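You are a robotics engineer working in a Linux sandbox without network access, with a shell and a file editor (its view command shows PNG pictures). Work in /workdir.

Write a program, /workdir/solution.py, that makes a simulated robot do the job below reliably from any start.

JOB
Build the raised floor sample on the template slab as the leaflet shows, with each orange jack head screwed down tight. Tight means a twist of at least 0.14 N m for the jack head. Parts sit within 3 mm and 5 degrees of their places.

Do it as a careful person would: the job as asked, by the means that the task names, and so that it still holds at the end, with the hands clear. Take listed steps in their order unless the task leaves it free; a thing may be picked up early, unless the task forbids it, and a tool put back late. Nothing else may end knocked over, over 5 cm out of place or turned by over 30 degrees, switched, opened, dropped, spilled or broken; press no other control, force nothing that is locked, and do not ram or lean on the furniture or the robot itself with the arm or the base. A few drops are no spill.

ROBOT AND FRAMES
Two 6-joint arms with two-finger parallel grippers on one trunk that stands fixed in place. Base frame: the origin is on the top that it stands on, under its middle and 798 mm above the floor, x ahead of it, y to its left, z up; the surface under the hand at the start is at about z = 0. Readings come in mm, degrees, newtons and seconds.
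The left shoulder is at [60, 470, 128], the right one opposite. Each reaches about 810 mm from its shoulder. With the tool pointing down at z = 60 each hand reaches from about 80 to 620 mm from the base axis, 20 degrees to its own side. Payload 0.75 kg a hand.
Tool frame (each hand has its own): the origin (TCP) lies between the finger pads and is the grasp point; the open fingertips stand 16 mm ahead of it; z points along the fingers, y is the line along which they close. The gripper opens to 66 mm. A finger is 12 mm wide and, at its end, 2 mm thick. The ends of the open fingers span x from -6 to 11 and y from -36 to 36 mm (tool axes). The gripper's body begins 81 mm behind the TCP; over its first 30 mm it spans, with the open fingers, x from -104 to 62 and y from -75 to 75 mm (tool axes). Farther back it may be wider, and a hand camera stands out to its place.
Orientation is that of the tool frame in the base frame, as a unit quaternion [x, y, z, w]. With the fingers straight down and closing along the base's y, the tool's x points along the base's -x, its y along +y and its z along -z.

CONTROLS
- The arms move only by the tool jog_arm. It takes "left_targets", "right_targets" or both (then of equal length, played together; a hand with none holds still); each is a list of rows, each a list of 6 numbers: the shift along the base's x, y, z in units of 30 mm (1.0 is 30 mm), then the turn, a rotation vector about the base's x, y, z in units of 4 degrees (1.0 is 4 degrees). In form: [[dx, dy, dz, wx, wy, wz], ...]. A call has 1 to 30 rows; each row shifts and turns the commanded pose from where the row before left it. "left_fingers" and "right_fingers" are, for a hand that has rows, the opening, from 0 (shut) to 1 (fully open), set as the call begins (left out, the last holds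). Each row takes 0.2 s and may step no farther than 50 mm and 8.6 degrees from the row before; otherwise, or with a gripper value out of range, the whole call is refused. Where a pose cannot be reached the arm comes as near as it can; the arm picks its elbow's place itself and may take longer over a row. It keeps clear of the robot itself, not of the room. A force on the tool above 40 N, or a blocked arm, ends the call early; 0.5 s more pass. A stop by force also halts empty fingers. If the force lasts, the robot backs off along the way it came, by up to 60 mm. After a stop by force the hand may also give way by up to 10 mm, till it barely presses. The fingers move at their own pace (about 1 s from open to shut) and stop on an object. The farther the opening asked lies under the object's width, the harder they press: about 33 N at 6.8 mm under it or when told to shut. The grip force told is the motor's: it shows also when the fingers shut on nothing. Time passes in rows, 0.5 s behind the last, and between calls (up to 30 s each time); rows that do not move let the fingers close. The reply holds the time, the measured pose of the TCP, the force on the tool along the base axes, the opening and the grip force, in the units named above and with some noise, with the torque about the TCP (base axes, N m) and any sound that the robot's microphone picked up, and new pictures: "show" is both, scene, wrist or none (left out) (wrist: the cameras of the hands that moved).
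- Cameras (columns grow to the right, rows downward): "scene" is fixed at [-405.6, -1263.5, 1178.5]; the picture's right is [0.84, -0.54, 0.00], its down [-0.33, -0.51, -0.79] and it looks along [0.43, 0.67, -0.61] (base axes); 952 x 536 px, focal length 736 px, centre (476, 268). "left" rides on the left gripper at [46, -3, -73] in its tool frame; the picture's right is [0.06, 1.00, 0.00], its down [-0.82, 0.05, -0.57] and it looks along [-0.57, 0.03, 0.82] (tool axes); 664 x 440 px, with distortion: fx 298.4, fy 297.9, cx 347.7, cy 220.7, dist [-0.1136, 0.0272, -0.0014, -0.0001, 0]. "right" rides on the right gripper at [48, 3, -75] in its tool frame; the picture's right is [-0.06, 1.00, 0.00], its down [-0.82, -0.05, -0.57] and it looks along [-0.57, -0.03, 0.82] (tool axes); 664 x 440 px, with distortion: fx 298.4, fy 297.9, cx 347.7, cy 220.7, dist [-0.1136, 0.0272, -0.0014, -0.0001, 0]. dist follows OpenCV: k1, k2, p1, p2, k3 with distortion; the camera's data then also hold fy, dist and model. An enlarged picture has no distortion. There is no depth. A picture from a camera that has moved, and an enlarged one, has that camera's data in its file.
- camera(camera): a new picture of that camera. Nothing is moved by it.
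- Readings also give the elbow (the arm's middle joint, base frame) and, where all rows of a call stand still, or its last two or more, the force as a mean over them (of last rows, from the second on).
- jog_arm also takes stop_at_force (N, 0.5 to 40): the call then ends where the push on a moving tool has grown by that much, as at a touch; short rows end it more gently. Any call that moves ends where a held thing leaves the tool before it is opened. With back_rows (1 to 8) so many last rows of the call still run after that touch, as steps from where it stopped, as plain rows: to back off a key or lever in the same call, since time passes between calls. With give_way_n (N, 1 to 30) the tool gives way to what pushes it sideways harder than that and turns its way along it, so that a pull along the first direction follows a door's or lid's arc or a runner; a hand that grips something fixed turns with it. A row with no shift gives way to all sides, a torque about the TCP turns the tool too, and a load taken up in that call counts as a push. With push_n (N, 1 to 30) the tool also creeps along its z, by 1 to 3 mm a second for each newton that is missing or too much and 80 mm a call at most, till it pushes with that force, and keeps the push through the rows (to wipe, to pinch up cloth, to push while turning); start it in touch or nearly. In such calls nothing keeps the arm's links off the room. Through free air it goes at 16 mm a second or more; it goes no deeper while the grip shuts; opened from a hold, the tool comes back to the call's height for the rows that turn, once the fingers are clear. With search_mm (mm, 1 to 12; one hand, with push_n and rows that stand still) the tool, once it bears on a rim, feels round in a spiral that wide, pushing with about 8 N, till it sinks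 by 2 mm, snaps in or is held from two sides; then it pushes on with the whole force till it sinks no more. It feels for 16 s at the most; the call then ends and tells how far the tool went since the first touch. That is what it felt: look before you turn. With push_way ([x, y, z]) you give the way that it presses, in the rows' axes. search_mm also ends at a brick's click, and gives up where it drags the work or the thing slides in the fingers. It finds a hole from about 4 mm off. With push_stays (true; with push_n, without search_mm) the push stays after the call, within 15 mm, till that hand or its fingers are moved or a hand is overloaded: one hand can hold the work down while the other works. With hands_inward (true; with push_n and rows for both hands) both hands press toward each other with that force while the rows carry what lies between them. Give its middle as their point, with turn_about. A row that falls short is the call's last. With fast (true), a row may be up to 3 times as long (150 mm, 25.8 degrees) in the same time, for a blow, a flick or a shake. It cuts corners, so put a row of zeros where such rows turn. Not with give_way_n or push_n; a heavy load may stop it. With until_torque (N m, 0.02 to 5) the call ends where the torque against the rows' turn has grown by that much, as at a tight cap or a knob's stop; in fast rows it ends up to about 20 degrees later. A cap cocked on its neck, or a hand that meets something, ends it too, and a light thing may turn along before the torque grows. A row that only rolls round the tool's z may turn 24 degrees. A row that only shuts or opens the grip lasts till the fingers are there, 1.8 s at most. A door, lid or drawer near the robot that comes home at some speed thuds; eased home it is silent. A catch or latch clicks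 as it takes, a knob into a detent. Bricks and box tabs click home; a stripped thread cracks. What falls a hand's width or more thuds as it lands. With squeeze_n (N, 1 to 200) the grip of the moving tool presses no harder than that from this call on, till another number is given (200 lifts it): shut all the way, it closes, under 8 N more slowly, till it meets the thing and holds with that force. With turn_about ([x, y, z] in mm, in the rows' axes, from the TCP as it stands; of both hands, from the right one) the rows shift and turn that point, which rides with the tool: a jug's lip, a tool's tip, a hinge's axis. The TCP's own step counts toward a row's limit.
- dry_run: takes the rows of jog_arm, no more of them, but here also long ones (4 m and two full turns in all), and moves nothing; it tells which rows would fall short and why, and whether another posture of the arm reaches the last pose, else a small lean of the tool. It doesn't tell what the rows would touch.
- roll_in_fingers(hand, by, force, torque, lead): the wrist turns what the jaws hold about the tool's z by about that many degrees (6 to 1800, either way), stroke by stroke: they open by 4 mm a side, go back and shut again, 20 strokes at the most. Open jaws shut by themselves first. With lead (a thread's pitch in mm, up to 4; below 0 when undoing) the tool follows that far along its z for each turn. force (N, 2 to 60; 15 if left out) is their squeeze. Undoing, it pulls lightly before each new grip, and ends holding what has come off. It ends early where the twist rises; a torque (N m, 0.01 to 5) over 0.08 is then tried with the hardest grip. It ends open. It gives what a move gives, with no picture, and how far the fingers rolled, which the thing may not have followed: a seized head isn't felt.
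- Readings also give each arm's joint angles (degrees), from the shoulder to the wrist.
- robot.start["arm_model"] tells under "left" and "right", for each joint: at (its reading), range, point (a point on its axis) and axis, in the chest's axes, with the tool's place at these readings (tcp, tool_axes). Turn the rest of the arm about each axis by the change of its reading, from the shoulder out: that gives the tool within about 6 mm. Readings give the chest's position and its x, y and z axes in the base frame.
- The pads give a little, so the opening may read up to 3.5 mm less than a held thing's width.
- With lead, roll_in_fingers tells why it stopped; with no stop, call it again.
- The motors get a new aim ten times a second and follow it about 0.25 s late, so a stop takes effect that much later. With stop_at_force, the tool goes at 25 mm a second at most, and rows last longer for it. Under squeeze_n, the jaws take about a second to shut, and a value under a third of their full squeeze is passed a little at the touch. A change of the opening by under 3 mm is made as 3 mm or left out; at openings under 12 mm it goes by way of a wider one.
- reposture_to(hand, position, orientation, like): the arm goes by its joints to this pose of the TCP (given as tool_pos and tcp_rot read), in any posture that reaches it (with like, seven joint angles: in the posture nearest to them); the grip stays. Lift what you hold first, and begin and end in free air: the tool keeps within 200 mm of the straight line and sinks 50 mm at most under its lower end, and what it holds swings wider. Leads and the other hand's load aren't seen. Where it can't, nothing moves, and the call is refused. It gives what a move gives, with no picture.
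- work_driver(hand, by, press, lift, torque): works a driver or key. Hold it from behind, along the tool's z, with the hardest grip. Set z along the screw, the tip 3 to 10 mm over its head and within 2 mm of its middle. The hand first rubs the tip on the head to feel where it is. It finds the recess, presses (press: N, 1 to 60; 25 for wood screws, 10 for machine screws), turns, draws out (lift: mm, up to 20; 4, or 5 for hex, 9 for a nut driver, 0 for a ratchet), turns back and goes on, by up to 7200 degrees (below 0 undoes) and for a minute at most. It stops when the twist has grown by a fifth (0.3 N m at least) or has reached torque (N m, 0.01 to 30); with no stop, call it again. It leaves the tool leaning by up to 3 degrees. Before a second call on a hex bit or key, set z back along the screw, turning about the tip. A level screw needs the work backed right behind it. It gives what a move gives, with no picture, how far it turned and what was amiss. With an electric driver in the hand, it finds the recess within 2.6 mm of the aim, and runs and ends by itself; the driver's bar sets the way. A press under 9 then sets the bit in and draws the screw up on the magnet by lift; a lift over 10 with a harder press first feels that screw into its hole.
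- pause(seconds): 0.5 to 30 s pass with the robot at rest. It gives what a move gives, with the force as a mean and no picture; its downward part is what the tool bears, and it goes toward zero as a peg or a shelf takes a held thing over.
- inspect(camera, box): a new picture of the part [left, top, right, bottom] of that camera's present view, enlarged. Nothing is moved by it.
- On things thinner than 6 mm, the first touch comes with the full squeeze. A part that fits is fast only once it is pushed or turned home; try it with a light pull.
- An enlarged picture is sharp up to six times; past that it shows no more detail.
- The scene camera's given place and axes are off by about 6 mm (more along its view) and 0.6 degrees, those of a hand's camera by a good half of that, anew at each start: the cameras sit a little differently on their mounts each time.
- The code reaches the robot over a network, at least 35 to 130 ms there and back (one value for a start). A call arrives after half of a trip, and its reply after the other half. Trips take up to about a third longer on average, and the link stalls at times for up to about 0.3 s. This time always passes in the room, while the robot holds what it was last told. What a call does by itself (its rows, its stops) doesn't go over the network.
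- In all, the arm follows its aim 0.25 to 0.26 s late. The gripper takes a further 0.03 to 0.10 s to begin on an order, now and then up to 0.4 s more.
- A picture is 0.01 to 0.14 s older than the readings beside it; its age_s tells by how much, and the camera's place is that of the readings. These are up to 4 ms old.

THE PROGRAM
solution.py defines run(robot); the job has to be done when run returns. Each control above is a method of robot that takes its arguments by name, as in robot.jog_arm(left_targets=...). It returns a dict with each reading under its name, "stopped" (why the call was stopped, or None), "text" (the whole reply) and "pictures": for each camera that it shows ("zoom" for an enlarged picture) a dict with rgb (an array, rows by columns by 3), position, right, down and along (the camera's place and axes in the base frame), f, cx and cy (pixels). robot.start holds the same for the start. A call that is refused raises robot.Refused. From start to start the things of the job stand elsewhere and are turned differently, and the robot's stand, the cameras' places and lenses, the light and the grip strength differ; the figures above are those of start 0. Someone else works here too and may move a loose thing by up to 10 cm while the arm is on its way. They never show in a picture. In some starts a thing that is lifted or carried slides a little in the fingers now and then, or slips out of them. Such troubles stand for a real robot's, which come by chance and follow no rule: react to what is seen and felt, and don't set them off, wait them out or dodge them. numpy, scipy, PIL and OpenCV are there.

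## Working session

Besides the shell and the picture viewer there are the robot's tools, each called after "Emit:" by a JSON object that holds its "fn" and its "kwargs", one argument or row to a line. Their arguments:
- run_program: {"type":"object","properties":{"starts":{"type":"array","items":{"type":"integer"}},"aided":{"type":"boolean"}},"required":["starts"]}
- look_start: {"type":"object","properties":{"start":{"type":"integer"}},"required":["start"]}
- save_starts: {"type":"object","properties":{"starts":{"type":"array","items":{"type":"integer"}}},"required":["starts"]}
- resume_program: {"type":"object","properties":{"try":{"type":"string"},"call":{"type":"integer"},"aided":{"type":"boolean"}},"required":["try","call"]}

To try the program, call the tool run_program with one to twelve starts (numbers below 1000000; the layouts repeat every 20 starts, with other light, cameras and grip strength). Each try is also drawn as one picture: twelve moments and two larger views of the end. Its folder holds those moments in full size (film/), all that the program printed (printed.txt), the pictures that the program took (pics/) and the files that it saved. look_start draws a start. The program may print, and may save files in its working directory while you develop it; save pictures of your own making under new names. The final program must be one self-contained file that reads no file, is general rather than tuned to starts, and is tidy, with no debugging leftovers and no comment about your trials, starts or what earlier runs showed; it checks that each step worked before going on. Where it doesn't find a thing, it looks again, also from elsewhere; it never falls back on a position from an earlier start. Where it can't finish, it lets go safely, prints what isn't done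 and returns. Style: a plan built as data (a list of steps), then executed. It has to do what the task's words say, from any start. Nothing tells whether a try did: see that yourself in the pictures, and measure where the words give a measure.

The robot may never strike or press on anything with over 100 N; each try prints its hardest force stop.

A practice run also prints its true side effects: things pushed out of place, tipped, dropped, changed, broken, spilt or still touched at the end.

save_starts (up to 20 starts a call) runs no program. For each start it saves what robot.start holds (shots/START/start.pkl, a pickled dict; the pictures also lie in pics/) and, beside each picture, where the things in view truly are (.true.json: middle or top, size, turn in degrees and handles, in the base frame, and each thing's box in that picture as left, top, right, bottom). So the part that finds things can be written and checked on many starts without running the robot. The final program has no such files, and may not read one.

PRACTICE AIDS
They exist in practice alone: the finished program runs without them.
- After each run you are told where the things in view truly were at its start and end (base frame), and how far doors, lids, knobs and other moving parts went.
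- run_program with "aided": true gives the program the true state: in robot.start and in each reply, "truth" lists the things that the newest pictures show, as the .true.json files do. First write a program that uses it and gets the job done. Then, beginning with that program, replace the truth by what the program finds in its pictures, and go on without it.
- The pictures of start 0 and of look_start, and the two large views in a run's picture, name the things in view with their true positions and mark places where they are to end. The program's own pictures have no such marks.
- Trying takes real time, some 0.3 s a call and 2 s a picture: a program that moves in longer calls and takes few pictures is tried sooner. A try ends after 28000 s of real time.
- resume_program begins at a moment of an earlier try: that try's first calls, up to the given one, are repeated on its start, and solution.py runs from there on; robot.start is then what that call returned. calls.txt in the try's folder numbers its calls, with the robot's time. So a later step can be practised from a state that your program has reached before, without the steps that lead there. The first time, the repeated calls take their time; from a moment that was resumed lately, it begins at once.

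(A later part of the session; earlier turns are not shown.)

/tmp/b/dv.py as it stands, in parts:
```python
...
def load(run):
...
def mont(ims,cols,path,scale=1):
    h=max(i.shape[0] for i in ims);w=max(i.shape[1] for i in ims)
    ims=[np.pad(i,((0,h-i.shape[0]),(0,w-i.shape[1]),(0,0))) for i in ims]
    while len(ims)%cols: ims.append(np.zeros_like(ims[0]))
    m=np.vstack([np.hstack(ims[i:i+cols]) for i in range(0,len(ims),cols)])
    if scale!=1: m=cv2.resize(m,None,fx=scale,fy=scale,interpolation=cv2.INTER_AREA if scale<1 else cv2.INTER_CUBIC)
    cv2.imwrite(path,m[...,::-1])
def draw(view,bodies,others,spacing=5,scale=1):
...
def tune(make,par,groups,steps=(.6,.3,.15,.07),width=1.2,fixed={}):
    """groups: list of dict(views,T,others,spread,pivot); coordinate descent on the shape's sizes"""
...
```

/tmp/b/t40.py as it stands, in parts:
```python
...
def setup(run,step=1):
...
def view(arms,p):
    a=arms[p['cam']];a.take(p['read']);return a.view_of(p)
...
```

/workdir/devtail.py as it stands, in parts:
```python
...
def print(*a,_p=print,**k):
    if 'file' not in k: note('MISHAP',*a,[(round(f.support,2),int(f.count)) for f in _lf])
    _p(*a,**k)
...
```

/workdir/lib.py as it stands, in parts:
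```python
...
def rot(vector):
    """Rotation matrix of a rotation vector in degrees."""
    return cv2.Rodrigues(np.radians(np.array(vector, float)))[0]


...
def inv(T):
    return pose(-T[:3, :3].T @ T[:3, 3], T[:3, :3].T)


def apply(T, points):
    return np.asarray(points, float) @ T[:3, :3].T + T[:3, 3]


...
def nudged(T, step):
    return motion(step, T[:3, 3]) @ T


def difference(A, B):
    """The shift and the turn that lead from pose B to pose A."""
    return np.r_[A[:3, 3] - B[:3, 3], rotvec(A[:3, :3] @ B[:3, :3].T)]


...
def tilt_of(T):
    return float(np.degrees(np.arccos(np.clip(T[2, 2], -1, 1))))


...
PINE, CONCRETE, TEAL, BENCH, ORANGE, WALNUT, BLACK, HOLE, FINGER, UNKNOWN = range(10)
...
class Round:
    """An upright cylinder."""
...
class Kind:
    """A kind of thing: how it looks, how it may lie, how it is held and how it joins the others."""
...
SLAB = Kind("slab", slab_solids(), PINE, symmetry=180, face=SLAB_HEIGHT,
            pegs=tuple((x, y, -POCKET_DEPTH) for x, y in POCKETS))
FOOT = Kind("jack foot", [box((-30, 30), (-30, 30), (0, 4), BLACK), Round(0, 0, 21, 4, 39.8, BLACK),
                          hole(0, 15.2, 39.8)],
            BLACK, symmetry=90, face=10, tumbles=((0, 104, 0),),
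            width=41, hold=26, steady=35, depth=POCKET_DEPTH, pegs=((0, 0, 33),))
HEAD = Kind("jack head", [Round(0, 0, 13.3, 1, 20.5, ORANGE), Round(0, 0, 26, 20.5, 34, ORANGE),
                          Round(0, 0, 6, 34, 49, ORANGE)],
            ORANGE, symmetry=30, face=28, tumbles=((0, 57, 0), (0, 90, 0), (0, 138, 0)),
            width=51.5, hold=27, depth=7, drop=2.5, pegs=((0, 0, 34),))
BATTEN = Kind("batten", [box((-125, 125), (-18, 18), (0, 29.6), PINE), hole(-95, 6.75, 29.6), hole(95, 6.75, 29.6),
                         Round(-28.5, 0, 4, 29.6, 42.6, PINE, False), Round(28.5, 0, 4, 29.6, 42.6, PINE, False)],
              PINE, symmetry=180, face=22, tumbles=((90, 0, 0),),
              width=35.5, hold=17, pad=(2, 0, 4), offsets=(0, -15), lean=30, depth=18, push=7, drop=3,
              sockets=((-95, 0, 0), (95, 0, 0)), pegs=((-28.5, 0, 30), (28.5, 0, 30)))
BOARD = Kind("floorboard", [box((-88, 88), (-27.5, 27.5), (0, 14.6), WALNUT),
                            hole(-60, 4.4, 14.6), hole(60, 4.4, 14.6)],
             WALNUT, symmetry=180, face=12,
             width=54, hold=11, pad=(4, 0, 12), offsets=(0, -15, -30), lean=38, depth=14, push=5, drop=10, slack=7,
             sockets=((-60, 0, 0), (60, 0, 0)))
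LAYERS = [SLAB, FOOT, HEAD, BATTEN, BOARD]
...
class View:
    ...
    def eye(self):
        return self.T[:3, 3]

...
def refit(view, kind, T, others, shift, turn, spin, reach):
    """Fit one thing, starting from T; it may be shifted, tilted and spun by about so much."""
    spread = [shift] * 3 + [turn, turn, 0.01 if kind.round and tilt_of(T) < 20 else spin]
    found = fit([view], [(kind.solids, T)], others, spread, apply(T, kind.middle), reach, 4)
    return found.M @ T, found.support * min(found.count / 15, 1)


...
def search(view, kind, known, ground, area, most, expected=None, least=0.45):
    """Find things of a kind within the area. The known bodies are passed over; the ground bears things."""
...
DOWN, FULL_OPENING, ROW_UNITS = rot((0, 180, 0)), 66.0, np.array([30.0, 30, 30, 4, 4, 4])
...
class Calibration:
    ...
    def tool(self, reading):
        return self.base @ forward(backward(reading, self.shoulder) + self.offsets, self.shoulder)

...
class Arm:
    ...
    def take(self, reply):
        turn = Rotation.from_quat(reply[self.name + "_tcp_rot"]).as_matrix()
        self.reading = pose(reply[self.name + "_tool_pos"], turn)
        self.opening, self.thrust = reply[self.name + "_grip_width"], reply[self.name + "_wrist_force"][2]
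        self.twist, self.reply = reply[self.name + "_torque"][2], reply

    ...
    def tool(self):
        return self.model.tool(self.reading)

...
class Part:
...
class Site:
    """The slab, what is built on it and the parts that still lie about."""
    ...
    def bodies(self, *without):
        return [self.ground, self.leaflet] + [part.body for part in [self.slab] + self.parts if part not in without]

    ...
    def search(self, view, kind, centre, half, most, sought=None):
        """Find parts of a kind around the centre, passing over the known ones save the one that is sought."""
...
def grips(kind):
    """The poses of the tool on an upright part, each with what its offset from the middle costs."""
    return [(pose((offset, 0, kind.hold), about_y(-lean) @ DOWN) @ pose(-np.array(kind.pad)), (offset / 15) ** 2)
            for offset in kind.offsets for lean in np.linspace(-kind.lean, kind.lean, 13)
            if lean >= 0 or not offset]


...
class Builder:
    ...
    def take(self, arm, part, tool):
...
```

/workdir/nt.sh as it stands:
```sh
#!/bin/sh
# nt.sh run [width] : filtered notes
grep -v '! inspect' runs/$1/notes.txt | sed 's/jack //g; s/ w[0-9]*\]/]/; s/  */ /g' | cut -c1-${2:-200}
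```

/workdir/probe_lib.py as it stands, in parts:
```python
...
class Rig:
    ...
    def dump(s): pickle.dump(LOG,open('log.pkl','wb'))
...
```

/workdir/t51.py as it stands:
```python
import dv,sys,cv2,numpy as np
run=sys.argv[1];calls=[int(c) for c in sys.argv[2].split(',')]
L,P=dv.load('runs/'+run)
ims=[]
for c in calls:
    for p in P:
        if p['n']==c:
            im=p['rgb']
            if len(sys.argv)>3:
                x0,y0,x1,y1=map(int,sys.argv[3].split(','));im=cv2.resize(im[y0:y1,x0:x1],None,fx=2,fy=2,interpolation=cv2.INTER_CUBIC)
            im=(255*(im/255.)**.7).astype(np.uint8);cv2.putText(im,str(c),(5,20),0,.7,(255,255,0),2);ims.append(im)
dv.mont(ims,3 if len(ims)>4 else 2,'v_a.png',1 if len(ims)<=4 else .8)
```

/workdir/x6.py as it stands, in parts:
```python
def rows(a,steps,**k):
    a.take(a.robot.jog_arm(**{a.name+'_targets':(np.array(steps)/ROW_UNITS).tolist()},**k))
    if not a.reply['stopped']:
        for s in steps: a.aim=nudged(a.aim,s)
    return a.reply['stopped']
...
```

```bash
cd /workdir; cat > t53.py <<'E'
# collect in-hand views with the pose as taken
import re,glob,sys,pickle,numpy as np,dv,t40
from lib import *
out=[]
KK={'foot':FOOT,'head':HEAD}
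for run in sorted(glob.glob('runs/017_*')):
    if run.endswith('72'): continue
    L,P,S,arms,site=t40.setup(run);kind=None;cur=None
    for l in open(run+'/notes.txt'):
        m=re.search(r'STEP (\d+) set (?:jack )?(\w+)',l)
        if m: kind=KK.get(m.group(2));step=int(m.group(1))
        if 'STEP' in l and not m: kind=None
        if not kind: continue
        if ' way ' in l: grip=np.array(re.search(r'grip \[(.*?)\]',l).group(1).split(),float);ln=float(l.split('lean')[1].split()[1])
        if ' down ' in l and 'set_down' not in l and 'setting_down' not in l: down=np.array(re.search(r'down \[(.*?)\]',l).group(1).split(),float);nd=int(l[1:].split()[0])
        if 'took' in l: cur=1;nt=int(l[1:].split()[0])
        if re.search(r'\]\s+held ',l) and cur:
            cur=None;n=int(l[1:].split()[0]);p=[p for p in P if p['n']==n][0];a=arms[p['cam']]
            rd={e[0]:e[3] for e in L}
            a.take(rd[nd]);goal=nudged(a.tool,-down);a.take(rd[nd+1]);tool=a.tool
            opts=[g for g,_ in grips(kind) if abs(180-tilt_of(g)-ln)<1]
            g=min(opts,key=lambda g:tilt_of(goal@inv(g)))
            H=inv(tool)@goal@inv(g);H[1,3]-=apply(H,(0,0,kind.hold))[1]
            v=t40.view(arms,p)
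            s=S[step];st=Site(s['ground']);st.slab.T=s['slab'];st.parts=[Part(LAYERS[q[0]],q[1],place=q[3]) for q in s['parts'] if q[3]]
            out.append(dict(run=run[-2:],n=n,kind=kind.name,view=v,tool=a.tool,H=H,others=st.bodies(),lean=ln))
pickle.dump(out,open('held.pkl','wb'));print(len(out))
E
python3 t53.py; cat > t54.py <<'E'
import pickle,numpy as np,dv,cv2
from lib import *
D=pickle.load(open('held.pkl','rb'));ims=[]
for d in D:
    if (d['run'],d['n']) in (('77',62),('77',556),('77',651)) or d['run']=='66' and d['kind']=='jack head' and len(ims)<1:
        k=HEAD if 'head' in d['kind'] else FOOT
        T,s=refit(d['view'],k,d['tool']@d['H'],d['others'],2,3,3,5)
        print(d['run'],d['n'],s,difference(inv(d['H'])@inv(d['tool'])@T,np.eye(4)).round(1))
        ims.append(dv.draw(d['view'],[(k.solids,T)],d['others'],3,3)[200:800,650:1450])
dv.mont(ims,2,'v_a.png')
E
python3 t54.py
```

```text
91
66 202 0.681553723068659 [-0.6 -0.2 -0.4 -0.8  1.  -0. ]
77 62 0.5372458002821571 [ 3.  -0.2 -1.2 -0.2 -1.7 -0.9]
77 556 0.6628486376924827 [-1.2 -0.1  0.3  0.3  2.5  0. ]
77 651 0.6637290221325433 [-1.2 -0.2  0.2 -0.   2.7  0. ]
```

View /workdir/v_a.png

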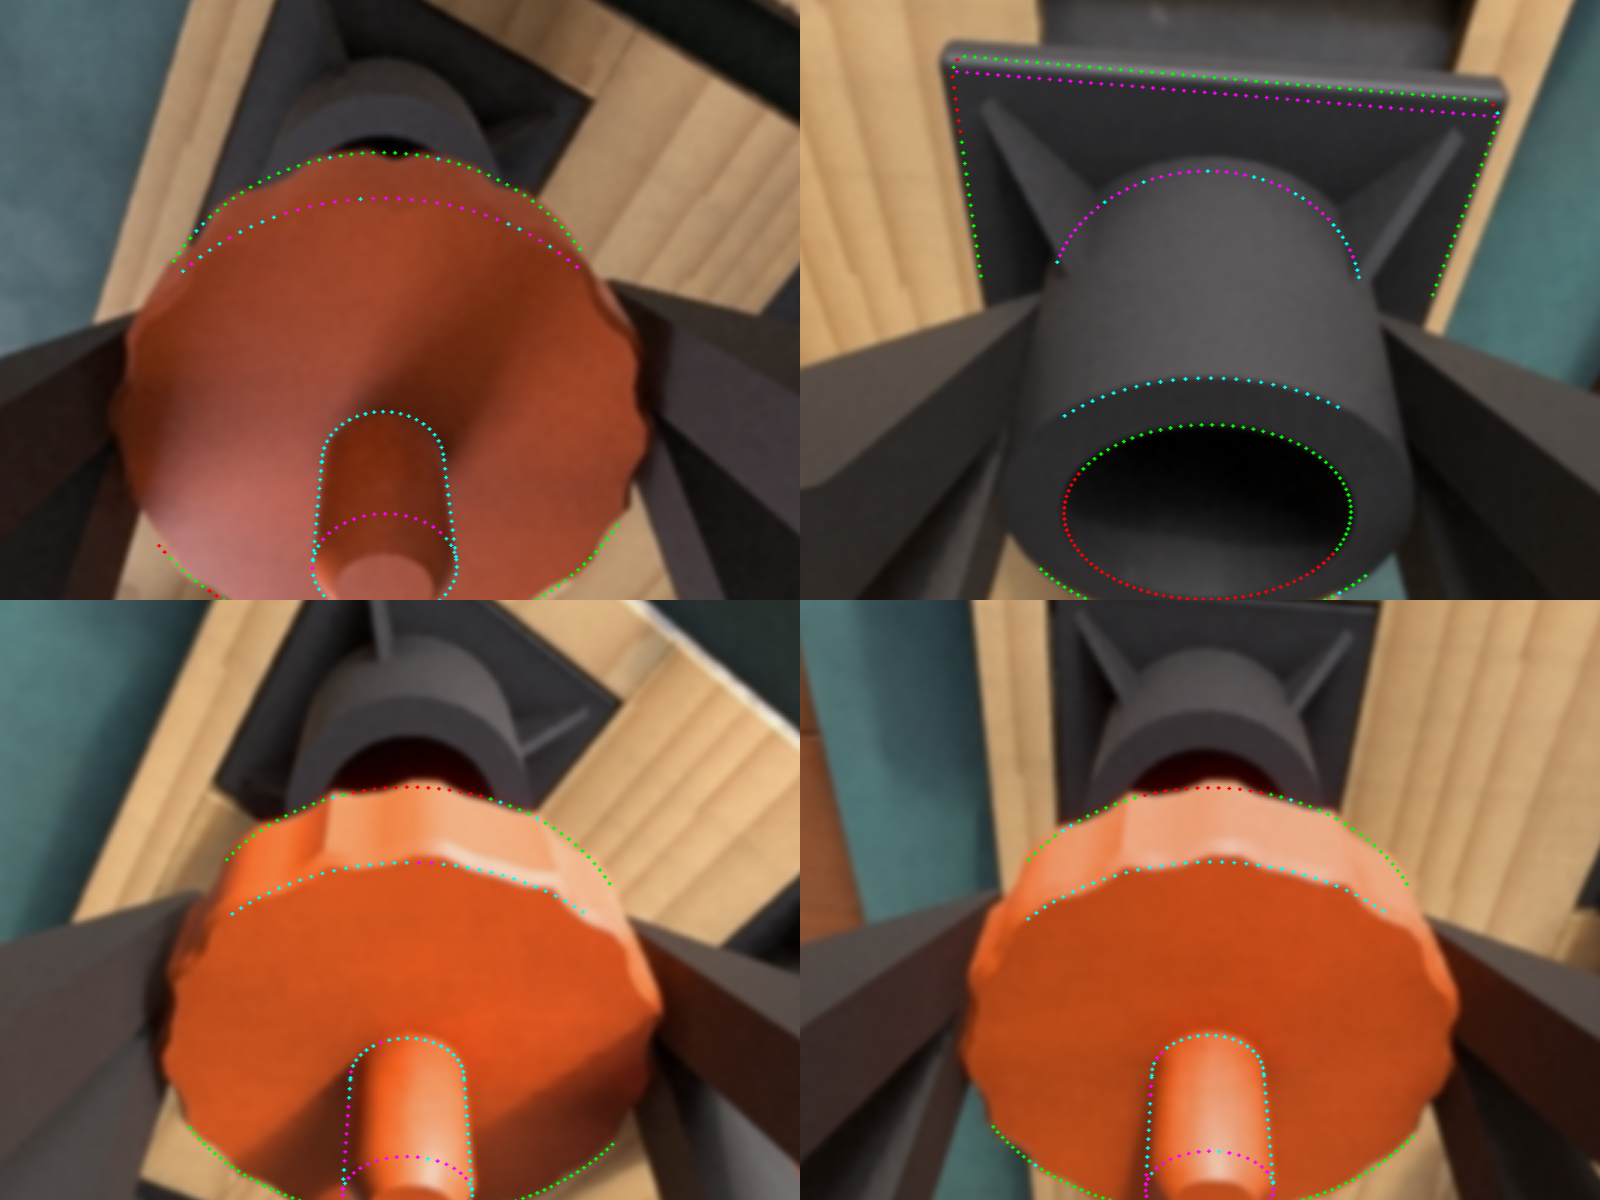

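```bash
cd /workdir; cat > t55.py <<'E'
import pickle,numpy as np,dv,cv2,sys
from lib import *
np.set_printoptions(suppress=True,precision=2,linewidth=220)
D=[d for d in pickle.load(open('held.pkl','rb')) if 'head' in d['kind']]
def make(r=26,z0=20.5,z1=34,rt=None,zt=34,pr=6,pz=49,tr=None,tz=52):
    S=[Round(0,0,13.3,1,z0,ORANGE),Round(0,0,r,z0,z1,ORANGE),Round(0,0,pr,zt,pz,ORANGE)]
    if rt: S.append(Round(0,0,rt,z1,zt,ORANGE))
    if tr: S.append(Round(0,0,tr,tz-.1,tz,ORANGE))
    return S
def test(name,S):
    k=Kind('h',S,ORANGE,30,28);E=[];sup=[]
    for d in D:
        T,s=refit(d['view'],k,d['tool']@d['H'],d['others'],2,3,3,5)
        E.append(difference(inv(d['H'])@inv(d['tool'])@T,np.eye(4)));sup.append(s)
    E=np.array(E);ok=abs(E[:,2]+.7)<1.6;E=E[ok]
    print(name,ok.sum(),'mean',E.mean(0)[[0,2,4]],'sd',E.std(0)[[0,2,4]],'sup %.3f'%np.mean(sup),flush=True)
if __name__=='__main__':
  test('now',make())
  test('tip',make(tr=4.2))
  for r in (25.5,25.2):
    test('r%s'%r,make(r=r,tr=4.2))
    test('r%s cham'%r,make(r=r,z1=33.1,rt=r-1,tr=4.2))
E
OMP_NUM_THREADS=1 python3 t55.py
```

```text
now 42 mean [-0.64 -0.64  1.69] sd [0.71 0.61 1.16] sup 0.698
tip 42 mean [-0.38 -0.82  1.29] sd [0.71 0.51 1.15] sup 0.699
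r25.5 38 mean [-0.98  0.08  0.91] sd [0.65 0.45 1.12] sup 0.691
r25.5 cham 17 mean [-0.42  0.42 -0.44] sd [0.74 0.38 1.39] sup 0.698
r25.2 22 mean [-1.21  0.45  0.51] sd [0.7  0.38 1.28] sup 0.683
r25.2 cham 5 mean [-0.95  0.57 -0.21] sd [0.93 0.29 1.97] sup 0.690
```

```bash
cd /workdir; cat > t56.py <<'E'
from t55 import *
G=[dict(views=[d['view']],T=d['tool']@d['H'],others=d['others'],spread=[2,2,2,.3,.3,.01]) for d in D if abs(float(d['lean']))<20][::2]
par=dv.tune(make,dict(r=25.8,z0=20.5,z1=33.,rt=24.8,zt=34,pr=6,pz=49,tr=4.2,tz=52),G,steps=(.4,.2))
test('tuned',make(**par))
E
time OMP_NUM_THREADS=1 python3 t56.py
```

```text
0.4 7.56 {'r': 25.8, 'z0': 21.3, 'z1': 33.0, 'rt': 24.8, 'zt': 34, 'pr': 5.6, 'pz': 48.2, 'tr': 3.8, 'tz': 51.6}
0.2 7.641 {'r': 25.8, 'z0': 20.7, 'z1': 33.0, 'rt': 24.8, 'zt': 34, 'pr': 5.8, 'pz': 47.8, 'tr': 3.8, 'tz': 51.4}
tuned 28 mean [-0.57  0.38  0.3 ] sd [0.72 0.44 1.24] sup 0.716
real	1m29.477s
user	1m28.507s
sys	0m0.203s
```

```bash
cd /workdir; cat > t56.py <<'E'
from t55 import *
test('a',make(r=26,rt=25,z0=20.7,z1=33,pr=5.9,pz=48,tr=3.9,tz=51.6))
test('b',make(r=26,rt=25,z0=20.5,z1=33.2,pr=5.9,pz=48,tr=3.9,tz=51.6))
test('c',make(r=26,rt=25.2,z0=20.5,z1=33.2,pr=5.9,pz=48,tr=3.9,tz=51.6))
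test('d',make(r=26.1,rt=25.1,z0=20.5,z1=33,pr=6,pz=48,tr=4,tz=52))
test('e',make(r=26,z0=20.5,z1=33.5,zt=33.5,pr=5.9,pz=48,tr=3.9,tz=51.6))
E
sed -i 's/abs(E\[:,2\]+.7)<1.6/abs(E[:,2]-np.median(E[:,2]))<1.6/' t55.py; time OMP_NUM_THREADS=1 python3 t56.py
```

```text
a 42 mean [-0.34  0.19  0.46] sd [0.67 0.49 1.18] sup 0.715
b 42 mean [-0.28 -0.    0.56] sd [0.67 0.48 1.15] sup 0.707
c 42 mean [-0.35 -0.01  0.71] sd [0.67 0.48 1.17] sup 0.720
d 42 mean [ 0.03 -0.19  0.26] sd [0.65 0.49 1.1 ] sup 0.714
e 42 mean [-0.51 -0.2   1.21] sd [0.68 0.5  1.18] sup 0.703
real	0m7.635s
user	0m7.261s
sys	0m0.263s
```

```bash
cd /workdir; ./nt.sh 017_start69 200 | grep -v 'refit' | awk '/STEP 13/{p=1} /STEP 15/{p=0} p' | head -60; ./nt.sh 017_start78 260 | grep -B4 -A3 'out of reach' | cut -c1-260 | head -30
```

```text
[624 t1036] STEP 13 set batten at (60, 0)
[624 t1036] way 3.01 right [ 349.2 -224.2 8.8 0.7 0. ] lean 4.87 5.0 yaw 0 90 grip [-13.4 0. 21.2] leeway 36.11 21.9
[627 t1042] search batten 0.73(0.85) [ 349. -225. 31.] t0 | 0.61(0.62) [ 402. -225. 31.] t0
[631 t1047] down [ 0.4 0.7 -0. 0. -0.1 0.3] F 1.2
[634 t1050] held True [ 0.7 -0.1 -0.1 -0.1 -0.8 0. ] w 35.5
[634 t1050] took 35.5 33.5
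[636 t1054] held True [-0.1 -0.1 -0.1 0.2 -0. 0. ] w 35.5
[636 t1054] locate [(0.75, 110)] slab [343.9 -30.7 35. 0. -0.1] corr [-0.3 -0.6 1. 0.3 -0.1 -0. ]
[656 t1072] lower 1.44 -0.5,0.3,13.9,0.1:0 -0.5,0.2,12.5,0.1:0 -0.4,0.3,11.4,0.1:-1 -0.6,0.1,8.9,-0.1:-1 -0.6,0.3,7.5,-0.1:-0 -0.8,-0.2,4.8,-0.1:-1 -0.9,-0.1,3.2,-0.1:-2 -0.5,0.3,2.8,-0.1:-0 -0.3,0.2,
[661 t1077] locate [(0.73, 171)] slab [344.1 -30.6 35. 0. -0.1] corr [-0. 0. 0.6 -0. -0. 0. ]
[661 t1077] measured True batten [59.8 0.3 49.6 0.1 90. ]
[661 t1077] STEP 14 set batten at (-60, 0)
[661 t1077] way inf right [336.5 140.4 9.8 1.5 2.2] lean 29.39 30.0 yaw 3 -90 grip [ 3.7 0. 19.5] leeway -21.31 29.06
[661 t1077] shifting inf right
[661 t1077] refind
[664 t1082] search batten 0.80(0.81) [335. 138. 31.] t0 | 0.80(0.81) [335. 138. 31.] t0
[664 t1082] MISHAP no hand can take the batten [(0.81, 109), (0.81, 109)]
[666 t1086] way 18.77 left [335.1 138.5 9.6 0.2 1.4] lean 5.21 5.0 yaw 1 -90 grip [-13.4 0. 21.2] leeway 44.18 26.99
[668 t1088] search batten 0.72(0.86) [334. 138. 31.] t0 | 0.72(0.86) [335. 138. 31.] t0
[672 t1093] MISHAP the fingers met something [(0.86, 118), (0.86, 117)]
[674 t1096] way 20.15 left [334.2 138.3 9.6 0.1 1.3] lean 9.92 10.0 yaw -179 90 grip [ 2.7 0. 20.6] leeway 41.03 18.68
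[676 t1102] search batten 0.74(0.86) [334. 138. 31.] t0 | 0.61(0.58) [278. 137. 31.] t0
[680 t1107] MISHAP the fingers met something [(0.86, 129), (0.58, 112)]
[682 t1110] way 25.03 left [334.4 138.4 9.8 0.1 1.3] lean 4.94 5.0 yaw 1 -90 grip [-13.4 0. 21.2] leeway 44.37 26.99
[684 t1115] search batten 0.72(0.86) [335. 138. 31.] t0 | 0.72(0.86) [335. 138. 31.] t0
[688 t1120] MISHAP the fingers met something [(0.86, 117), (0.86, 117)]
[690 t1123] way 26.14 left [335. 138.3 9.8 0.1 1.3] lean 9.95 10.0 yaw -179 90 grip [ 2.7 0. 20.6] leeway 41.18 18.68
[692 t1129] search batten 0.74(0.85) [335. 138. 31.] t0 | 0.61(0.58) [279. 137. 31.] t0
[696 t1134] MISHAP the fingers met something [(0.85, 129), (0.58, 114)]
[698 t1137] way 30.99 left [334.6 138.5 9.8 0. 1.3] lean 5.02 5.0 yaw 1 -90 grip [-13.4 0. 21.2] leeway 44.24 26.99
[700 t1143] search batten 0.73(0.86) [335. 138. 31.] t0 | 0.73(0.86) [334. 138. 31.] t0
[706 t1150] down [ 0.6 -0.4 5.4 -0.4 -0.6 -0.5] F 28.2
[709 t1152] held True [ 0.8 -0.1 -0. 0.3 -0.6 -0.1] w 35.5
[709 t1152] took 35.5 32.1
[711 t1157] held True [ 0. 0.1 -0.1 0.3 0. 0. ] w 35.5
[711 t1157] locate [(0.78, 137)] slab [344.4 -30.4 35. 0. -0. ] corr [-0.4 0.6 0.6 -0.3 -0.2 0. ]
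[730 t1173] lower -0.05 0.4,0.0,19.0,0.4:-0 0.3,0.4,17.5,0.1:-2 0.2,-0.2,14.9,-0.2:0 -0.0,-0.2,14.2,-0.2:0 0.4,-0.1,12.5,-0.2:-0 0.0,0.5,9.1,-0.2:-1 -0.1,0.4,8.0,-0.2:-0 -0.1,0.3,7.1,-0.2:-1 -0.2,0.5,
[735 t1178] locate [(0.8, 223)] slab [344.1 -30.2 35. 0. -0.2] corr [-0.1 0.1 0.5 -0.1 -0.1 0. ]
[735 t1178] measured True batten [-59.7 0.6 49. 0.1 -89.9]
[451 t714] stroke 300.23 False w 49.4 z80.6 152:0.08,16,79.8 149:0.00,17,79.7 146:0.03,16,79.6 -145:0.06,11,76.1
[459 t728] down [-0.3 0.9 1. -0.2 -0.1 -0.1] F 0.6
[466 t741] ! jog_arm stopped in row 5 (left hand): the torque grew by the amount asked; the commanded pose is now the measured one {'stopped in row 5 (left hand)': 'the torque grew by the amount asked; the commanded pose is now the measured one'}
[471 t745] stroke 180.41 True w 50.2 z76.7 152:0.05,12,76.4 149:0.01,11,76.4 146:0.08,11,76.3 -21:-0.10,3,74.6 -21:0.13,10,74.4 -24:0.24,12,74.2 -25:0.50,11,74.2
[472 t747] ! jog_arm None {'left hand out of reach, approached as far as the arm can': "row 1 (row 1: the arm can't take that pose from this posture; short by 0.0 mm and 3.0 degrees)"}
[472 t747] MISHAP the left arm stopped: out of reach [(0.77, 77), (0.77, 77)]
[474 t750] winding left [422.7 57.3 89. 180. -78.7] 300
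[474 t750] reaching left [422.7 57.3 89. 180. 60. ]
[476 t752] locate [(0.74, 166)] slab [360. -35.9 35. 0. -1.6] corr [-0. 0.4 0.1 -0.4 -0. 0. ]
--
[591 t931] stroke 299.78 False w 49.7 z79.9 153:0.01,17,79.6 150:0.04,18,79.5 147:0.00,17,79.5 -144:0.03,13,75.3
[599 t945] down [ 0.3 0.4 -0.2 -0.2 -0.2 0.3] F 1.5
[606 t959] ! jog_arm stopped in row 5 (left hand): the torque grew by the amount asked; the commanded pose is now the measured one {'stopped in row 5 (left hand)': 'the torque grew by the amount asked; the commanded pose is now the measured one'}
[612 t964] stroke 180.61 True w 49.7 z76.1 153:0.03,19,75.8 150:0.06,18,75.8 147:0.04,18,75.7 -18:-0.07,2,74.1 -19:0.24,13,73.7 -22:0.29,10,73.6 -25:0.27,12,73.3 -25:0.71,12,73.3
[613 t966] ! jog_arm None {'left hand out of reach, approached as far as the arm can': "row 1 (row 1: the arm can't take that pose from this posture; short by 0.0 mm and 5.0 degrees)"}
[613 t966] MISHAP the left arm stopped: out of reach [(0.75, 76), (0.75, 75)]
[615 t968] winding left [303. 60.1 88.9 180. -89.3] 300
[615 t968] reaching left [303. 60.1 88.9 180. 90. ]
[617 t969] locate [(0.74, 221)] slab [360. -36.8 35. 0. -1.4] corr [ 0.1 0.1 0.7 -0.1 0.1 -0. ]
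--
[617 t969] refit head 0.77 [ 0.8 2. -10.5 1. -0.9 0. ]
[617 t969] measured True head [-59.4 96.9 16.4 1.3 -60.2]
[622 t978] down [ 0.3 0.2 0.5 -0. 0. -0.1] F 1.3
[627 t983] stroke 1.46 True w 49.9 z74.8 155:0.31,18,74.5 154:0.64,16,74.5
[628 t985] ! jog_arm None {'left hand out of reach, approached as far as the arm can': "row 1 (row 1: the arm can't take that pose from this posture; short by 0.0 mm and 5.0 degrees)"}
[628 t985] MISHAP the left arm stopped: out of reach [(0.77, 70), (0.77, 74)]
[630 t987] winding left [302.5 61.1 78.4 180. -89.3] 300
[630 t987] reaching left [302.5 61.1 78.4 180. 150. ]
[632 t992] locate [(0.76, 164)] slab [360.7 -36.9 35. 0. -1.5] corr [ 0.3 -0. 1. 0. 0.4 0. ]
```

```bash
cd /workdir; cat > t57.py <<'E'
import sys,dv,t40,numpy as np
from lib import *
np.set_printoptions(suppress=True,precision=1,linewidth=220)
run,step,h,a0,a1=sys.argv[1],int(sys.argv[2]),sys.argv[3],int(sys.argv[4]),int(sys.argv[5])
L,P,S,arms,site=t40.setup('runs/'+run,step);a=arms[h]
for n,name,k,r,_ in L:
    if a0<=n<=a1 and name!='inspect':
        a.take(r);rows=np.array(k.get(h+'_targets',[[0]*6]))*ROW_UNITS
        print(n,name,len(rows),rows.sum(0),'T',a.tool[:3,3],round(180-tilt_of(a.tool),1),'w',a.opening,'F',r[h+'_wrist_force'],'q',np.array(r[h+'_joint angles'])[[0,1,3,4,5,6]] if len(sys.argv)>6 else '',r['stopped'] or '')
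E
python3 t57.py 017_start69 14 left 666 709; python3 t57.py 017_start78 8 left 466 473 q; grep -E "batten" runs/017_start69/*.txt | grep -v notes | head -5
```

```text
666 jog_arm 5 [-0.4 -0.1 55.  -0.1  0.1  0.5] T [299.7 183.5 328.4] 0.5 w 65.9 F [-1.9, 3.7, -3.2] q  
667 jog_arm 8 [  24.   -49.4 -238.7   -3.3   -7.2   49.5] T [321.5 137.9  91.6] 5.9 w 42.9 F [0.0, 0.4, 2.6] q  
669 jog_arm 2 [ -0.9  -0.3 -17.   -0.1   0.3  -0.2] T [320.8 137.7  74.4] 5.9 w 42.9 F [-0.3, 0.4, 1.4] q  
670 jog_arm 3 [ -0.3   0.1 -22.7  -0.9   0.8  -0.4] T [320.7 136.2  52.4] 5.0 w 42.9 F [-0.7, -0.6, 1.5] q  
671 jog_arm 2 [ -0.1   1.3 -13.3  -0.1   0.1   0.1] T [321.5 137.2  40.7] 5.0 w 42.5 F [1.6, -0.1, 3.5] q  
672 jog_arm 2 [-0.6  0.6 -9.6 -0.   0.1 -0.2] T [322.5 136.6  39.2] 5.4 w 41.7 F [-5.4, 7.6, 20.1] q  
673 jog_arm 1 [0. 0. 0. 0. 0. 0.] T [323.1 142.9  39.6] 5.0 w 53.8 F [-9.4, 16.0, 26.7] q  
674 jog_arm 5 [ 0.5  0.6 55.1  0.1 -0.1  0.3] T [319.4 142.7  71.7] 4.3 w 56.6 F [0.5, -0.7, -2.3] q  
675 jog_arm 26 [  11.4   -2.6    7.3   26.7    2.6 -177.9] T [333.2 136.7  92.2] 8.4 w 43.7 F [0.9, 0.4, 0.9] q  
677 jog_arm 2 [  0.1  -0.2 -16.9   0.    0.   -0.2] T [332.8 137.6  75.8] 8.6 w 43.7 F [1.3, 0.4, 1.4] q  
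678 jog_arm 3 [ -0.9   0.1 -23.9  -0.1  -1.   -0.4] T [333.7 138.2  53.3] 9.7 w 43.7 F [-0.1, 0.1, 0.6] q  
679 jog_arm 2 [ -1.6  -0.1 -14.3   0.3  -0.2   0.1] T [331.9 138.7  38.3] 9.8 w 43.7 F [0.3, 0.0, 0.9] q  
680 jog_arm 1 [-0.2 -0.4 -7.9  0.1 -0.1 -0. ] T [332.1 138.2  37. ] 10.4 w 42.5 F [-4.8, 7.8, 14.4] q  
681 jog_arm 1 [0. 0. 0. 0. 0. 0.] T [332.6 144.   37.4] 10.1 w 54.6 F [-10.0, 16.1, 21.8] q  
682 jog_arm 5 [ 0.4  0.7 55.1  0.1 -0.1  0.3] T [329.3 141.3  71.4] 9.3 w 57.3 F [0.6, 0.9, -2.2] q  
683 jog_arm 26 [ -8.5   0.1   8.3 -26.4  -2.6 178.2] T [323.1 138.1  92.2] 5.8 w 43.7 F [0.2, 0.1, 0.6] q  
685 jog_arm 2 [  0.5  -0.3 -17.    0.    0.   -0.1] T [323.4 137.4  75.3] 5.8 w 43.7 F [-0.3, -0.2, 1.3] q  
686 jog_arm 3 [ -1.6   0.2 -23.2  -0.8   0.7  -0.5] T [320.3 137.8  52.7] 5.2 w 43.7 F [0.6, 0.3, 1.0] q  
687 jog_arm 2 [  0.9  -0.  -13.5  -0.2   0.3   0. ] T [320.5 138.2  39.3] 5.0 w 43.7 F [0.0, 0.3, 1.4] q  
688 jog_arm 1 [ 0.8 -0.3 -8.3 -0.   0.1  0.3] T [321.2 137.6  38. ] 5.1 w 42.1 F [-5.6, 6.6, 17.9] q  
689 jog_arm 1 [0. 0. 0. 0. 0. 0.] T [321.9 143.4  38.3] 4.9 w 54.2 F [-9.4, 16.4, 22.8] q  
690 jog_arm 5 [ 0.5  0.6 55.1  0.1 -0.1  0.3] T [322.6 142.   72.8] 4.2 w 56.9 F [0.6, -1.2, -3.1] q  
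691 jog_arm 26 [  10.4   -0.5    6.8   26.6    2.9 -178.1] T [333.8 137.2  93.3] 8.7 w 43.3 F [-0.5, 0.5, 0.6] q  
693 jog_arm 2 [ -0.6  -0.  -17.   -0.1  -0.   -0.1] T [333.1 138.3  76.5] 8.7 w 43.3 F [0.2, -0.7, 1.1] q  
694 jog_arm 3 [ -1.1  -0.3 -24.5  -0.   -1.   -0.5] T [332.4 139.6  52.4] 9.7 w 43.3 F [-1.2, -0.7, 1.5] q  
695 jog_arm 2 [ -0.4  -1.2 -13.6   0.3  -0.3  -0. ] T [331.5 138.7  39.2] 9.9 w 43.3 F [0.0, -0.1, 1.1] q  
696 jog_arm 1 [ 0.3 -0.4 -8.7  0.  -0.1 -0.3] T [332.1 137.8  36.7] 10.5 w 41.7 F [-5.3, 8.1, 17.0] q  
697 jog_arm 1 [0. 0. 0. 0. 0. 0.] T [333.  143.4  37.2] 10.2 w 53.8 F [-11.2, 17.3, 23.9] q  
698 jog_arm 5 [ 0.4  0.7 55.1  0.1 -0.1  0.3] T [329.6 141.1  71.3] 9.4 w 56.9 F [0.8, -0.1, -2.5] q  
699 jog_arm 26 [ -9.8   1.6   8.8 -26.6  -2.2 178.6] T [320.8 139.   93. ] 5.9 w 42.9 F [0.4, -0.5, 2.1] q  
701 jog_arm 2 [ -0.2  -0.4 -17.1   0.    0.1  -0.1] T [320.5 138.6  76.9] 5.8 w 42.9 F [0.3, -1.2, 1.9] q  
702 jog_arm 3 [  0.2  -0.7 -24.6  -0.5   0.7  -0.3] T [320.4 136.8  52.5] 5.3 w 42.9 F [0.1, -0.3, 0.9] q  
703 jog_arm 2 [  0.4   0.8 -13.4  -0.5   0.3   0.2] T [321.5 138.2  38.6] 4.8 w 42.9 F [-0.5, 0.2, 1.3] q  
704 jog_arm 1 [-0.4 -0.3 -7.8 -0.1 -0.1 -0. ] T [321.7 138.   36.3] 4.9 w 41.7 F [-3.4, 5.2, 15.2] q  
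705 jog_arm 1 [-0.5 -0.1 -4.3  0.2 -0.   0.4] T [321.8 137.7  36.1] 5.2 w 41.3 F [-6.8, 9.6, 23.0] q  
706 jog_arm 1 [-0.5  0.2 -4.1  0.5  0.2  0.5] T [321.7 137.6  36.2] 5.5 w 41.0 F [-8.2, 13.3, 28.2] q  
707 jog_arm 1 [0. 0. 0. 0. 0. 0.] T [321.9 137.9  29.7] 5.2 w 35.5 F [-3.9, 5.6, 17.9] q  
708 jog_arm 5 [ 0.3  0.4 36.   0.1 -0.1  0.2] T [318.1 143.8  43.6] 4.4 w 35.5 F [0.8, -1.0, -3.9] q  
466 jog_arm 29 [  -0.     0.    -0.    -3.6   -0.8 -143.4] T [422.9  57.2  74.6] 0.4 w 50.2 F [2.2, -2.9, 3.1] q [ 49.1  38.6  61.    1.5  80.  -21.3] stopped in row 5 (left hand): the torque grew by the amount asked; the commanded pose is now the measured one
467 jog_arm 3 [ -3.6   4.2 -18.7   1.8   1.6   0. ] T [423.   56.6  74.4] 0.4 w 50.2 F [4.3, -4.7, 13.4] q [ 49.1  38.6  61.1   1.5  79.7 -21. ] 
468 jog_arm 1 [ 0.  -0.   0.  -0.1  0.  -3. ] T [422.6  57.   74.4] 0.2 w 50.2 F [0.2, 0.3, 10.4] q [ 49.1  38.6  61.    1.5  80.  -21.9] 
469 jog_arm 1 [ 0.  -0.   0.  -0.1  0.  -3. ] T [422.7  57.1  74.2] 0.3 w 50.2 F [1.1, -2.4, 12.1] q [ 49.1  38.7  61.    1.6  80.  -24.3] 
470 jog_arm 1 [-0.  -0.   0.  -0.1  0.  -3. ] T [422.7  57.1  74.2] 0.4 w 50.2 F [1.2, -3.0, 11.1] q [ 49.   38.7  61.    1.8  80.  -25.7] 
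471 jog_arm 3 [ 2.2 -2.6 11.2 -1.1 -0.9  0. ] T [423.1  56.6  74.3] 0.7 w 50.2 F [2.1, -4.0, 6.2] q [ 49.   38.7  61.    1.8  79.9 -26.6] 
472 jog_arm 1 [0. 0. 0. 0. 0. 0.] T [423.5  56.2  74.3] 0.7 w 66.0 F [2.3, -2.1, 0.1] q [ 49.   38.7  61.    1.8  79.7 -26.7] 
473 jog_arm 1 [0. 0. 0. 0. 0. 0.] T [423.4  56.2  74.2] 0.7 w 66.0 F [2.3, -1.7, -0.7] q [ 49.   38.7  61.    1.8  79.7 -26.7] 
runs/017_start69/printed.txt:no hand can take the batten
```

```bash
cd /workdir; cat > t58.py <<'E'
import json,numpy as np
from lib import *
from scipy.spatial.distance import cdist
K={'jack foot':FOOT,'jack head':HEAD,'pine batten':BATTEN,'drilled floorboard':BOARD,'template slab':SLAB}
def outline(e):
    k=K[e['name']];c=e['centre'];lo,hi=k.corners.min(0),k.corners.max(0)
    if k is HEAD: a=np.linspace(0,6.3,60);return np.c_[c[0]+26*np.cos(a),c[1]+26*np.sin(a)]
    s=np.linspace(0,1,130)[:,None];C=np.array([(lo[0],lo[1]),(hi[0],lo[1]),(hi[0],hi[1]),(lo[0],hi[1]),(lo[0],lo[1])])
    P=np.vstack([a+s*(b-a) for a,b in zip(C,C[1:])]);y=e.get('turn',0)
    sz=e['size']
    if k is not FOOT and (sz[0]>sz[1])!=(hi[0]>hi[1]): y+=90
    return P@rot((0,0,y))[:2,:2].T+c[:2]
for n in range(20):
    t=json.load(open('shots/%d/pics/000_scene.true.json'%n));t=t if isinstance(t,list) else t['things'];t=[e for e in t if e['name'] in K]
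    if n==0: print(t[0])
    O=[outline(e) for e in t];r=[]
    for i in range(len(t)):
        for j in range(i):
            d=cdist(O[i],O[j]).min()
            if d<22: r.append('%s-%s %.0f'%(t[i]['name'][-5:],t[j]['name'][-5:],d))
    print(n,len(t),r)
E
python3 t58.py
```

```text
{'name': 'jack foot', 'centre': [501.0, 271.0, 29.0], 'size': [60.0, 60.0, 40.0], 'yaw': -16.0, 'tilt': 0, 'foot_top_z': [9.0, 49.0], 'box': [441, 198, 459, 220]}
0 13 ['atten- foot 20', ' slab-board 18', ' slab-board 18']
1 13 [' head-atten 17', ' slab-board 18', ' slab-board 18']
2 13 [' slab-board 18', ' slab-board 15']
3 13 [' slab-board 18', ' slab-board 18']
4 13 ['atten- foot 20', ' slab-board 18', ' slab-board 18']
5 13 [' slab-board 18', ' slab-board 18']
6 13 [' slab-board 18', ' slab-board 18']
7 13 [' slab-board 18', ' slab-board 18']
8 13 [' head-atten 21', ' slab-board 18', ' slab-board 18']
9 13 [' slab-board 18', ' slab-board 18']
10 13 [' slab-board 18', ' slab-board 18']
11 13 [' slab-board 18', ' slab-board 18']
12 13 [' slab-board 18', ' slab-board 18']
13 13 [' slab-board 18', ' slab-board 18']
14 13 [' slab-board 18', ' slab-board 18']
15 13 ['board-atten 20', ' slab-board 10', ' slab-board 18']
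16 13 [' slab-board 18', ' slab-board 18']
17 13 [' slab-board 19', ' slab-board 18']
18 13 [' slab-board 18', ' slab-board 18']
19 13 [' slab-board 18', ' slab-board 18']
```

```bash
cd /workdir; sed -i "s/e.get('turn',0)/e['yaw']/" t58.py; python3 t58.py; python3 - <<'E'
import json
t=json.load(open('/workdir/shots/9/pics/000_scene.true.json'));t=t if isinstance(t,list) else t['things']
for e in t: print(e['name'],e['centre'],e['size'],e['yaw'])
E
```

```text
{'name': 'jack foot', 'centre': [501.0, 271.0, 29.0], 'size': [60.0, 60.0, 40.0], 'yaw': -16.0, 'tilt': 0, 'foot_top_z': [9.0, 49.0], 'box': [441, 198, 459, 220]}
0 13 ['atten- foot 13', ' slab-atten 21']
1 13 [' head-atten 17']
2 13 [' foot- foot 17', 'atten- foot 15', 'board-atten 22']
3 13 []
4 13 ['atten- foot 18', ' head- foot 22']
5 13 []
6 13 [' slab-atten 14']
7 13 []
8 13 [' head-atten 21']
9 13 []
10 13 []
11 13 []
12 13 []
13 13 []
14 13 []
15 13 ['board-atten 18']
16 13 []
17 13 ['board-atten 13']
18 13 []
19 13 []
jack foot [293.0, 250.0, 29.0] [60.0, 60.0, 40.0] -90.0
jack foot [439.0, -444.0, 29.0] [60.0, 60.0, 40.0] -168.0
jack foot [503.0, 446.0, 20.0] [60.0, 60.0, 40.0] -167.0
jack foot [322.0, -311.0, 29.0] [60.0, 60.0, 40.0] 93.0
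pine batten [350.0, -225.0, 31.0] [250.0, 36.0, 45.0] 0.0
drilled floorboard [530.0, -140.0, 17.0] [55.0, 176.0, 15.0] 0.0
pine batten [350.0, 165.0, 31.0] [250.0, 36.0, 45.0] 0.0
drilled floorboard [530.0, 80.0, 17.0] [55.0, 176.0, 15.0] 0.0
jack head [303.0, 365.0, 35.0] [53.0, 53.0, 52.0] 74.0
jack head [529.0, -335.0, 35.0] [53.0, 53.0, 52.0] -146.0
jack head [491.0, 262.0, 35.0] [53.0, 53.0, 52.0] -111.0
jack head [298.0, -447.0, 35.0] [53.0, 53.0, 52.0] 83.0
template slab [345.0, -30.0, 22.0] [280.0, 210.0, 26.0] -90.0
teal work board [495.0, -30.0, 5.0] [860.0, 600.0, 9.0] -90.0
leaflet [684.0, -30.0, 142.0] [420.0, 193.0, 265.0] -90.0
```

```bash
cd /workdir; for r in runs/017_*; do echo $r $(awk '/STEP 15/{p=1} p' $r/notes.txt | grep -B2 measured | grep refit | awk '{print $6}' | paste - - | awk '{printf "%s ", ($1>$2?$1:$2)}'); done; ./nt.sh 017_start74 330 | awk '/STEP 15/{p=1} p' | grep -v refit | sed -E 's/(lower [-0-9.]+) .*(( [^ ]+){3})$/\1 ...\2/' | cut -c1-190| head -60; python3 t51.py 017_start77 941,1011,1013,1019
```

```text
runs/017_start61 0.67 0.6 0.71
runs/017_start62 0.68 0.62 0.72
runs/017_start64 0.65 0.65 0.68
runs/017_start65 0.64 0.7 0.7
runs/017_start66 0.57 0.67 0.65
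runs/017_start68 0.71 0.6 0.66
runs/017_start69 0.6 0.65 0.67
runs/017_start70 0.7 0.77 0.74
runs/017_start72
runs/017_start74 0.66 0.59 0.68 0.59 0.65
runs/017_start77 0.56 0.68 0.04 0.05 0.0 0.0
runs/017_start78 0.59 0.65 0.68
[688 t1038] STEP 15 set floorboard at (0, 28.5)
[688 t1038] way 5.96 left [549.4 71.7 8.6 0.3 89.2] lean 18.87 19.0 yaw -91 0 grip [-15.1 0. 23.6] leeway 16.48 27.36
[690 t1041] search floorboard 0.74(0.81) [551. 72. 16.] t0 | 0.74(0.81) [551. 72. 16.] t0
[695 t1046] down [-1.2 2.4 -4.1 0.4 0.3 0. ] F 0.4
[698 t1049] held True [ 0.2 -0.1 0.2 0.5 -0.1 0.1] w 54.1
[698 t1049] took 54.1 32.2
[700 t1053] held True [-0.1 0. -2.7 0.8 3.6 0. ] w 54.1
[700 t1053] locate [(0.77, 139)] slab [363.9 -36.1 35. 0. -1. ] corr [-0.1 -0.2 -0.4 0.1 -0. -0. ]
[725 t1073] lower -0.42 ... -1.3,0.3,3.0,-0.1:2 -1.3,-0.3,1.2,-0.0:0 -1.2,0.2,-0.4,-0.1:6
[730 t1078] locate [(0.76, 236)] slab [364. -35.8 35. 0. -1. ] corr [ 0.2 -0. -0.3 0. 0.1 0. ]
[730 t1078] measured True floorboard [ 0.8 28.5 78.2 0.6 0.3]
[730 t1078] STEP 16 set floorboard at (0, -28.5)
[730 t1078] way 2.82 right [ 547.7 -147.8 8.8 0.3 89.2] lean 12.87 12.67 yaw 89 -1 grip [ 1.3 0. 23.6] leeway 18.55 39.37
[733 t1084] search floorboard 0.68(0.83) [ 547. -147. 16.] t0 | 0.68(0.83) [ 547. -147. 16.] t0
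[738 t1090] down [-1.1 -0. -0.3 0.3 -0.1 -0.1] F 1.5
[740 t1093] ! jog_arm stopped in row 5 (right hand): the held thing left the tool; the commanded pose is now the measured one {'stopped in row 5 (right hand)': 'the held thing left the tool;
[740 t1093] MISHAP the right arm stopped: stopped in row 5 (right hand): the held thing left the tool; the commanded pose is now the measured one [(0.83, 101), (0.83, 101)]
[742 t1096] refind
[744 t1098] search floorboard 0.83(0.79) [ 541. -151. 16.] t0 | 0.83(0.79) [ 541. -151. 16.] t0
[744 t1098] way 3.11 right [ 541.1 -151.5 9. 0.3 89.2] lean 6.41 6.33 yaw -91 -1 grip [ 5.3 0. 22.5] leeway 18.0 22.83
[746 t1103] search floorboard 0.78(0.85) [ 542. -151. 16.] t0 | 0.78(0.85) [ 542. -151. 16.] t0
[750 t1107] down [-0.9 -0.3 -1.7 -0.1 0.2 0.1] F -1.1
[753 t1110] held True [-1.1 0. -0.6 0.3 -0.1 0. ] w 54.1
[753 t1110] took 54.1 32.6
[755 t1114] held True [ 0.4 -0.2 -0.3 -1. 0. -0.1] w 54.1
[755 t1114] locate [(0.75, 143)] slab [362.7 -35.4 35. 0. -0.9] corr [-0.3 -0. -0. 0. -0.1 -0. ]
[774 t1130] lower 7.36 ... 0.4,0.4,10.1,0.1:1 0.5,0.0,7.8,0.1:4 0.6,0.1,7.4,0.1:10
[775 t1130] held True [-0.3 0.4 0.2 1. -0.2 0.1] w 54.1
[780 t1135] locate [(0.74, 204)] slab [362.5 -35.1 35. 0. -0.8] corr [-0.3 -0.3 -0. 0.2 -0.2 -0. ]
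[780 t1135] measured True floorboard [ -0.6 -28. 80.1 1.9 0.3]
[780 t1135] press
[780 t1135] reaching right [ 342.8 -63.4 145.6 180. -120. ]
[801 t1153] lower 12.47 ... 0.5,1.2,12.4,-0.1:12 0.5,1.2,12.4,-0.2:11 0.5,1.2,12.5,-0.2:13
[804 t1157] locate [(0.76, 220)] slab [362.6 -35.1 35. 0. -0.9] corr [-0.3 -0.4 -0.1 0.3 -0.2 -0. ]
[804 t1157] measured True floorboard [ 0.1 -28.3 78.8 1.5 0.3]
[804 t1157] press
[804 t1157] reaching right [ 358.2 -63.8 144.1 180. -120. ]
[829 t1178] lower 13.76 ... -0.4,0.7,13.8,0.1:11 -0.4,0.6,13.8,0.1:13 -0.4,0.6,13.8,0.2:15
[832 t1182] locate [(0.76, 231)] slab [362.6 -34.9 35. 0. -0.8] corr [-0.2 -0.3 0.2 0.2 -0.2 -0. ]
[832 t1182] measured True floorboard [ 0. -29.3 79.1 0.7 0.3]
[832 t1182] STEP 17 check floorboard at (0, 28.5)
[835 t1188] locate [(0.76, 282)] slab [363.5 -35.5 35. 0. -1. ] corr [ 0.1 -0.1 -0. 0.1 0.1 0. ]
[835 t1188] measured True floorboard [ 0.6 28.7 78.4 0.3 0.8]
[837 t1192] END
```

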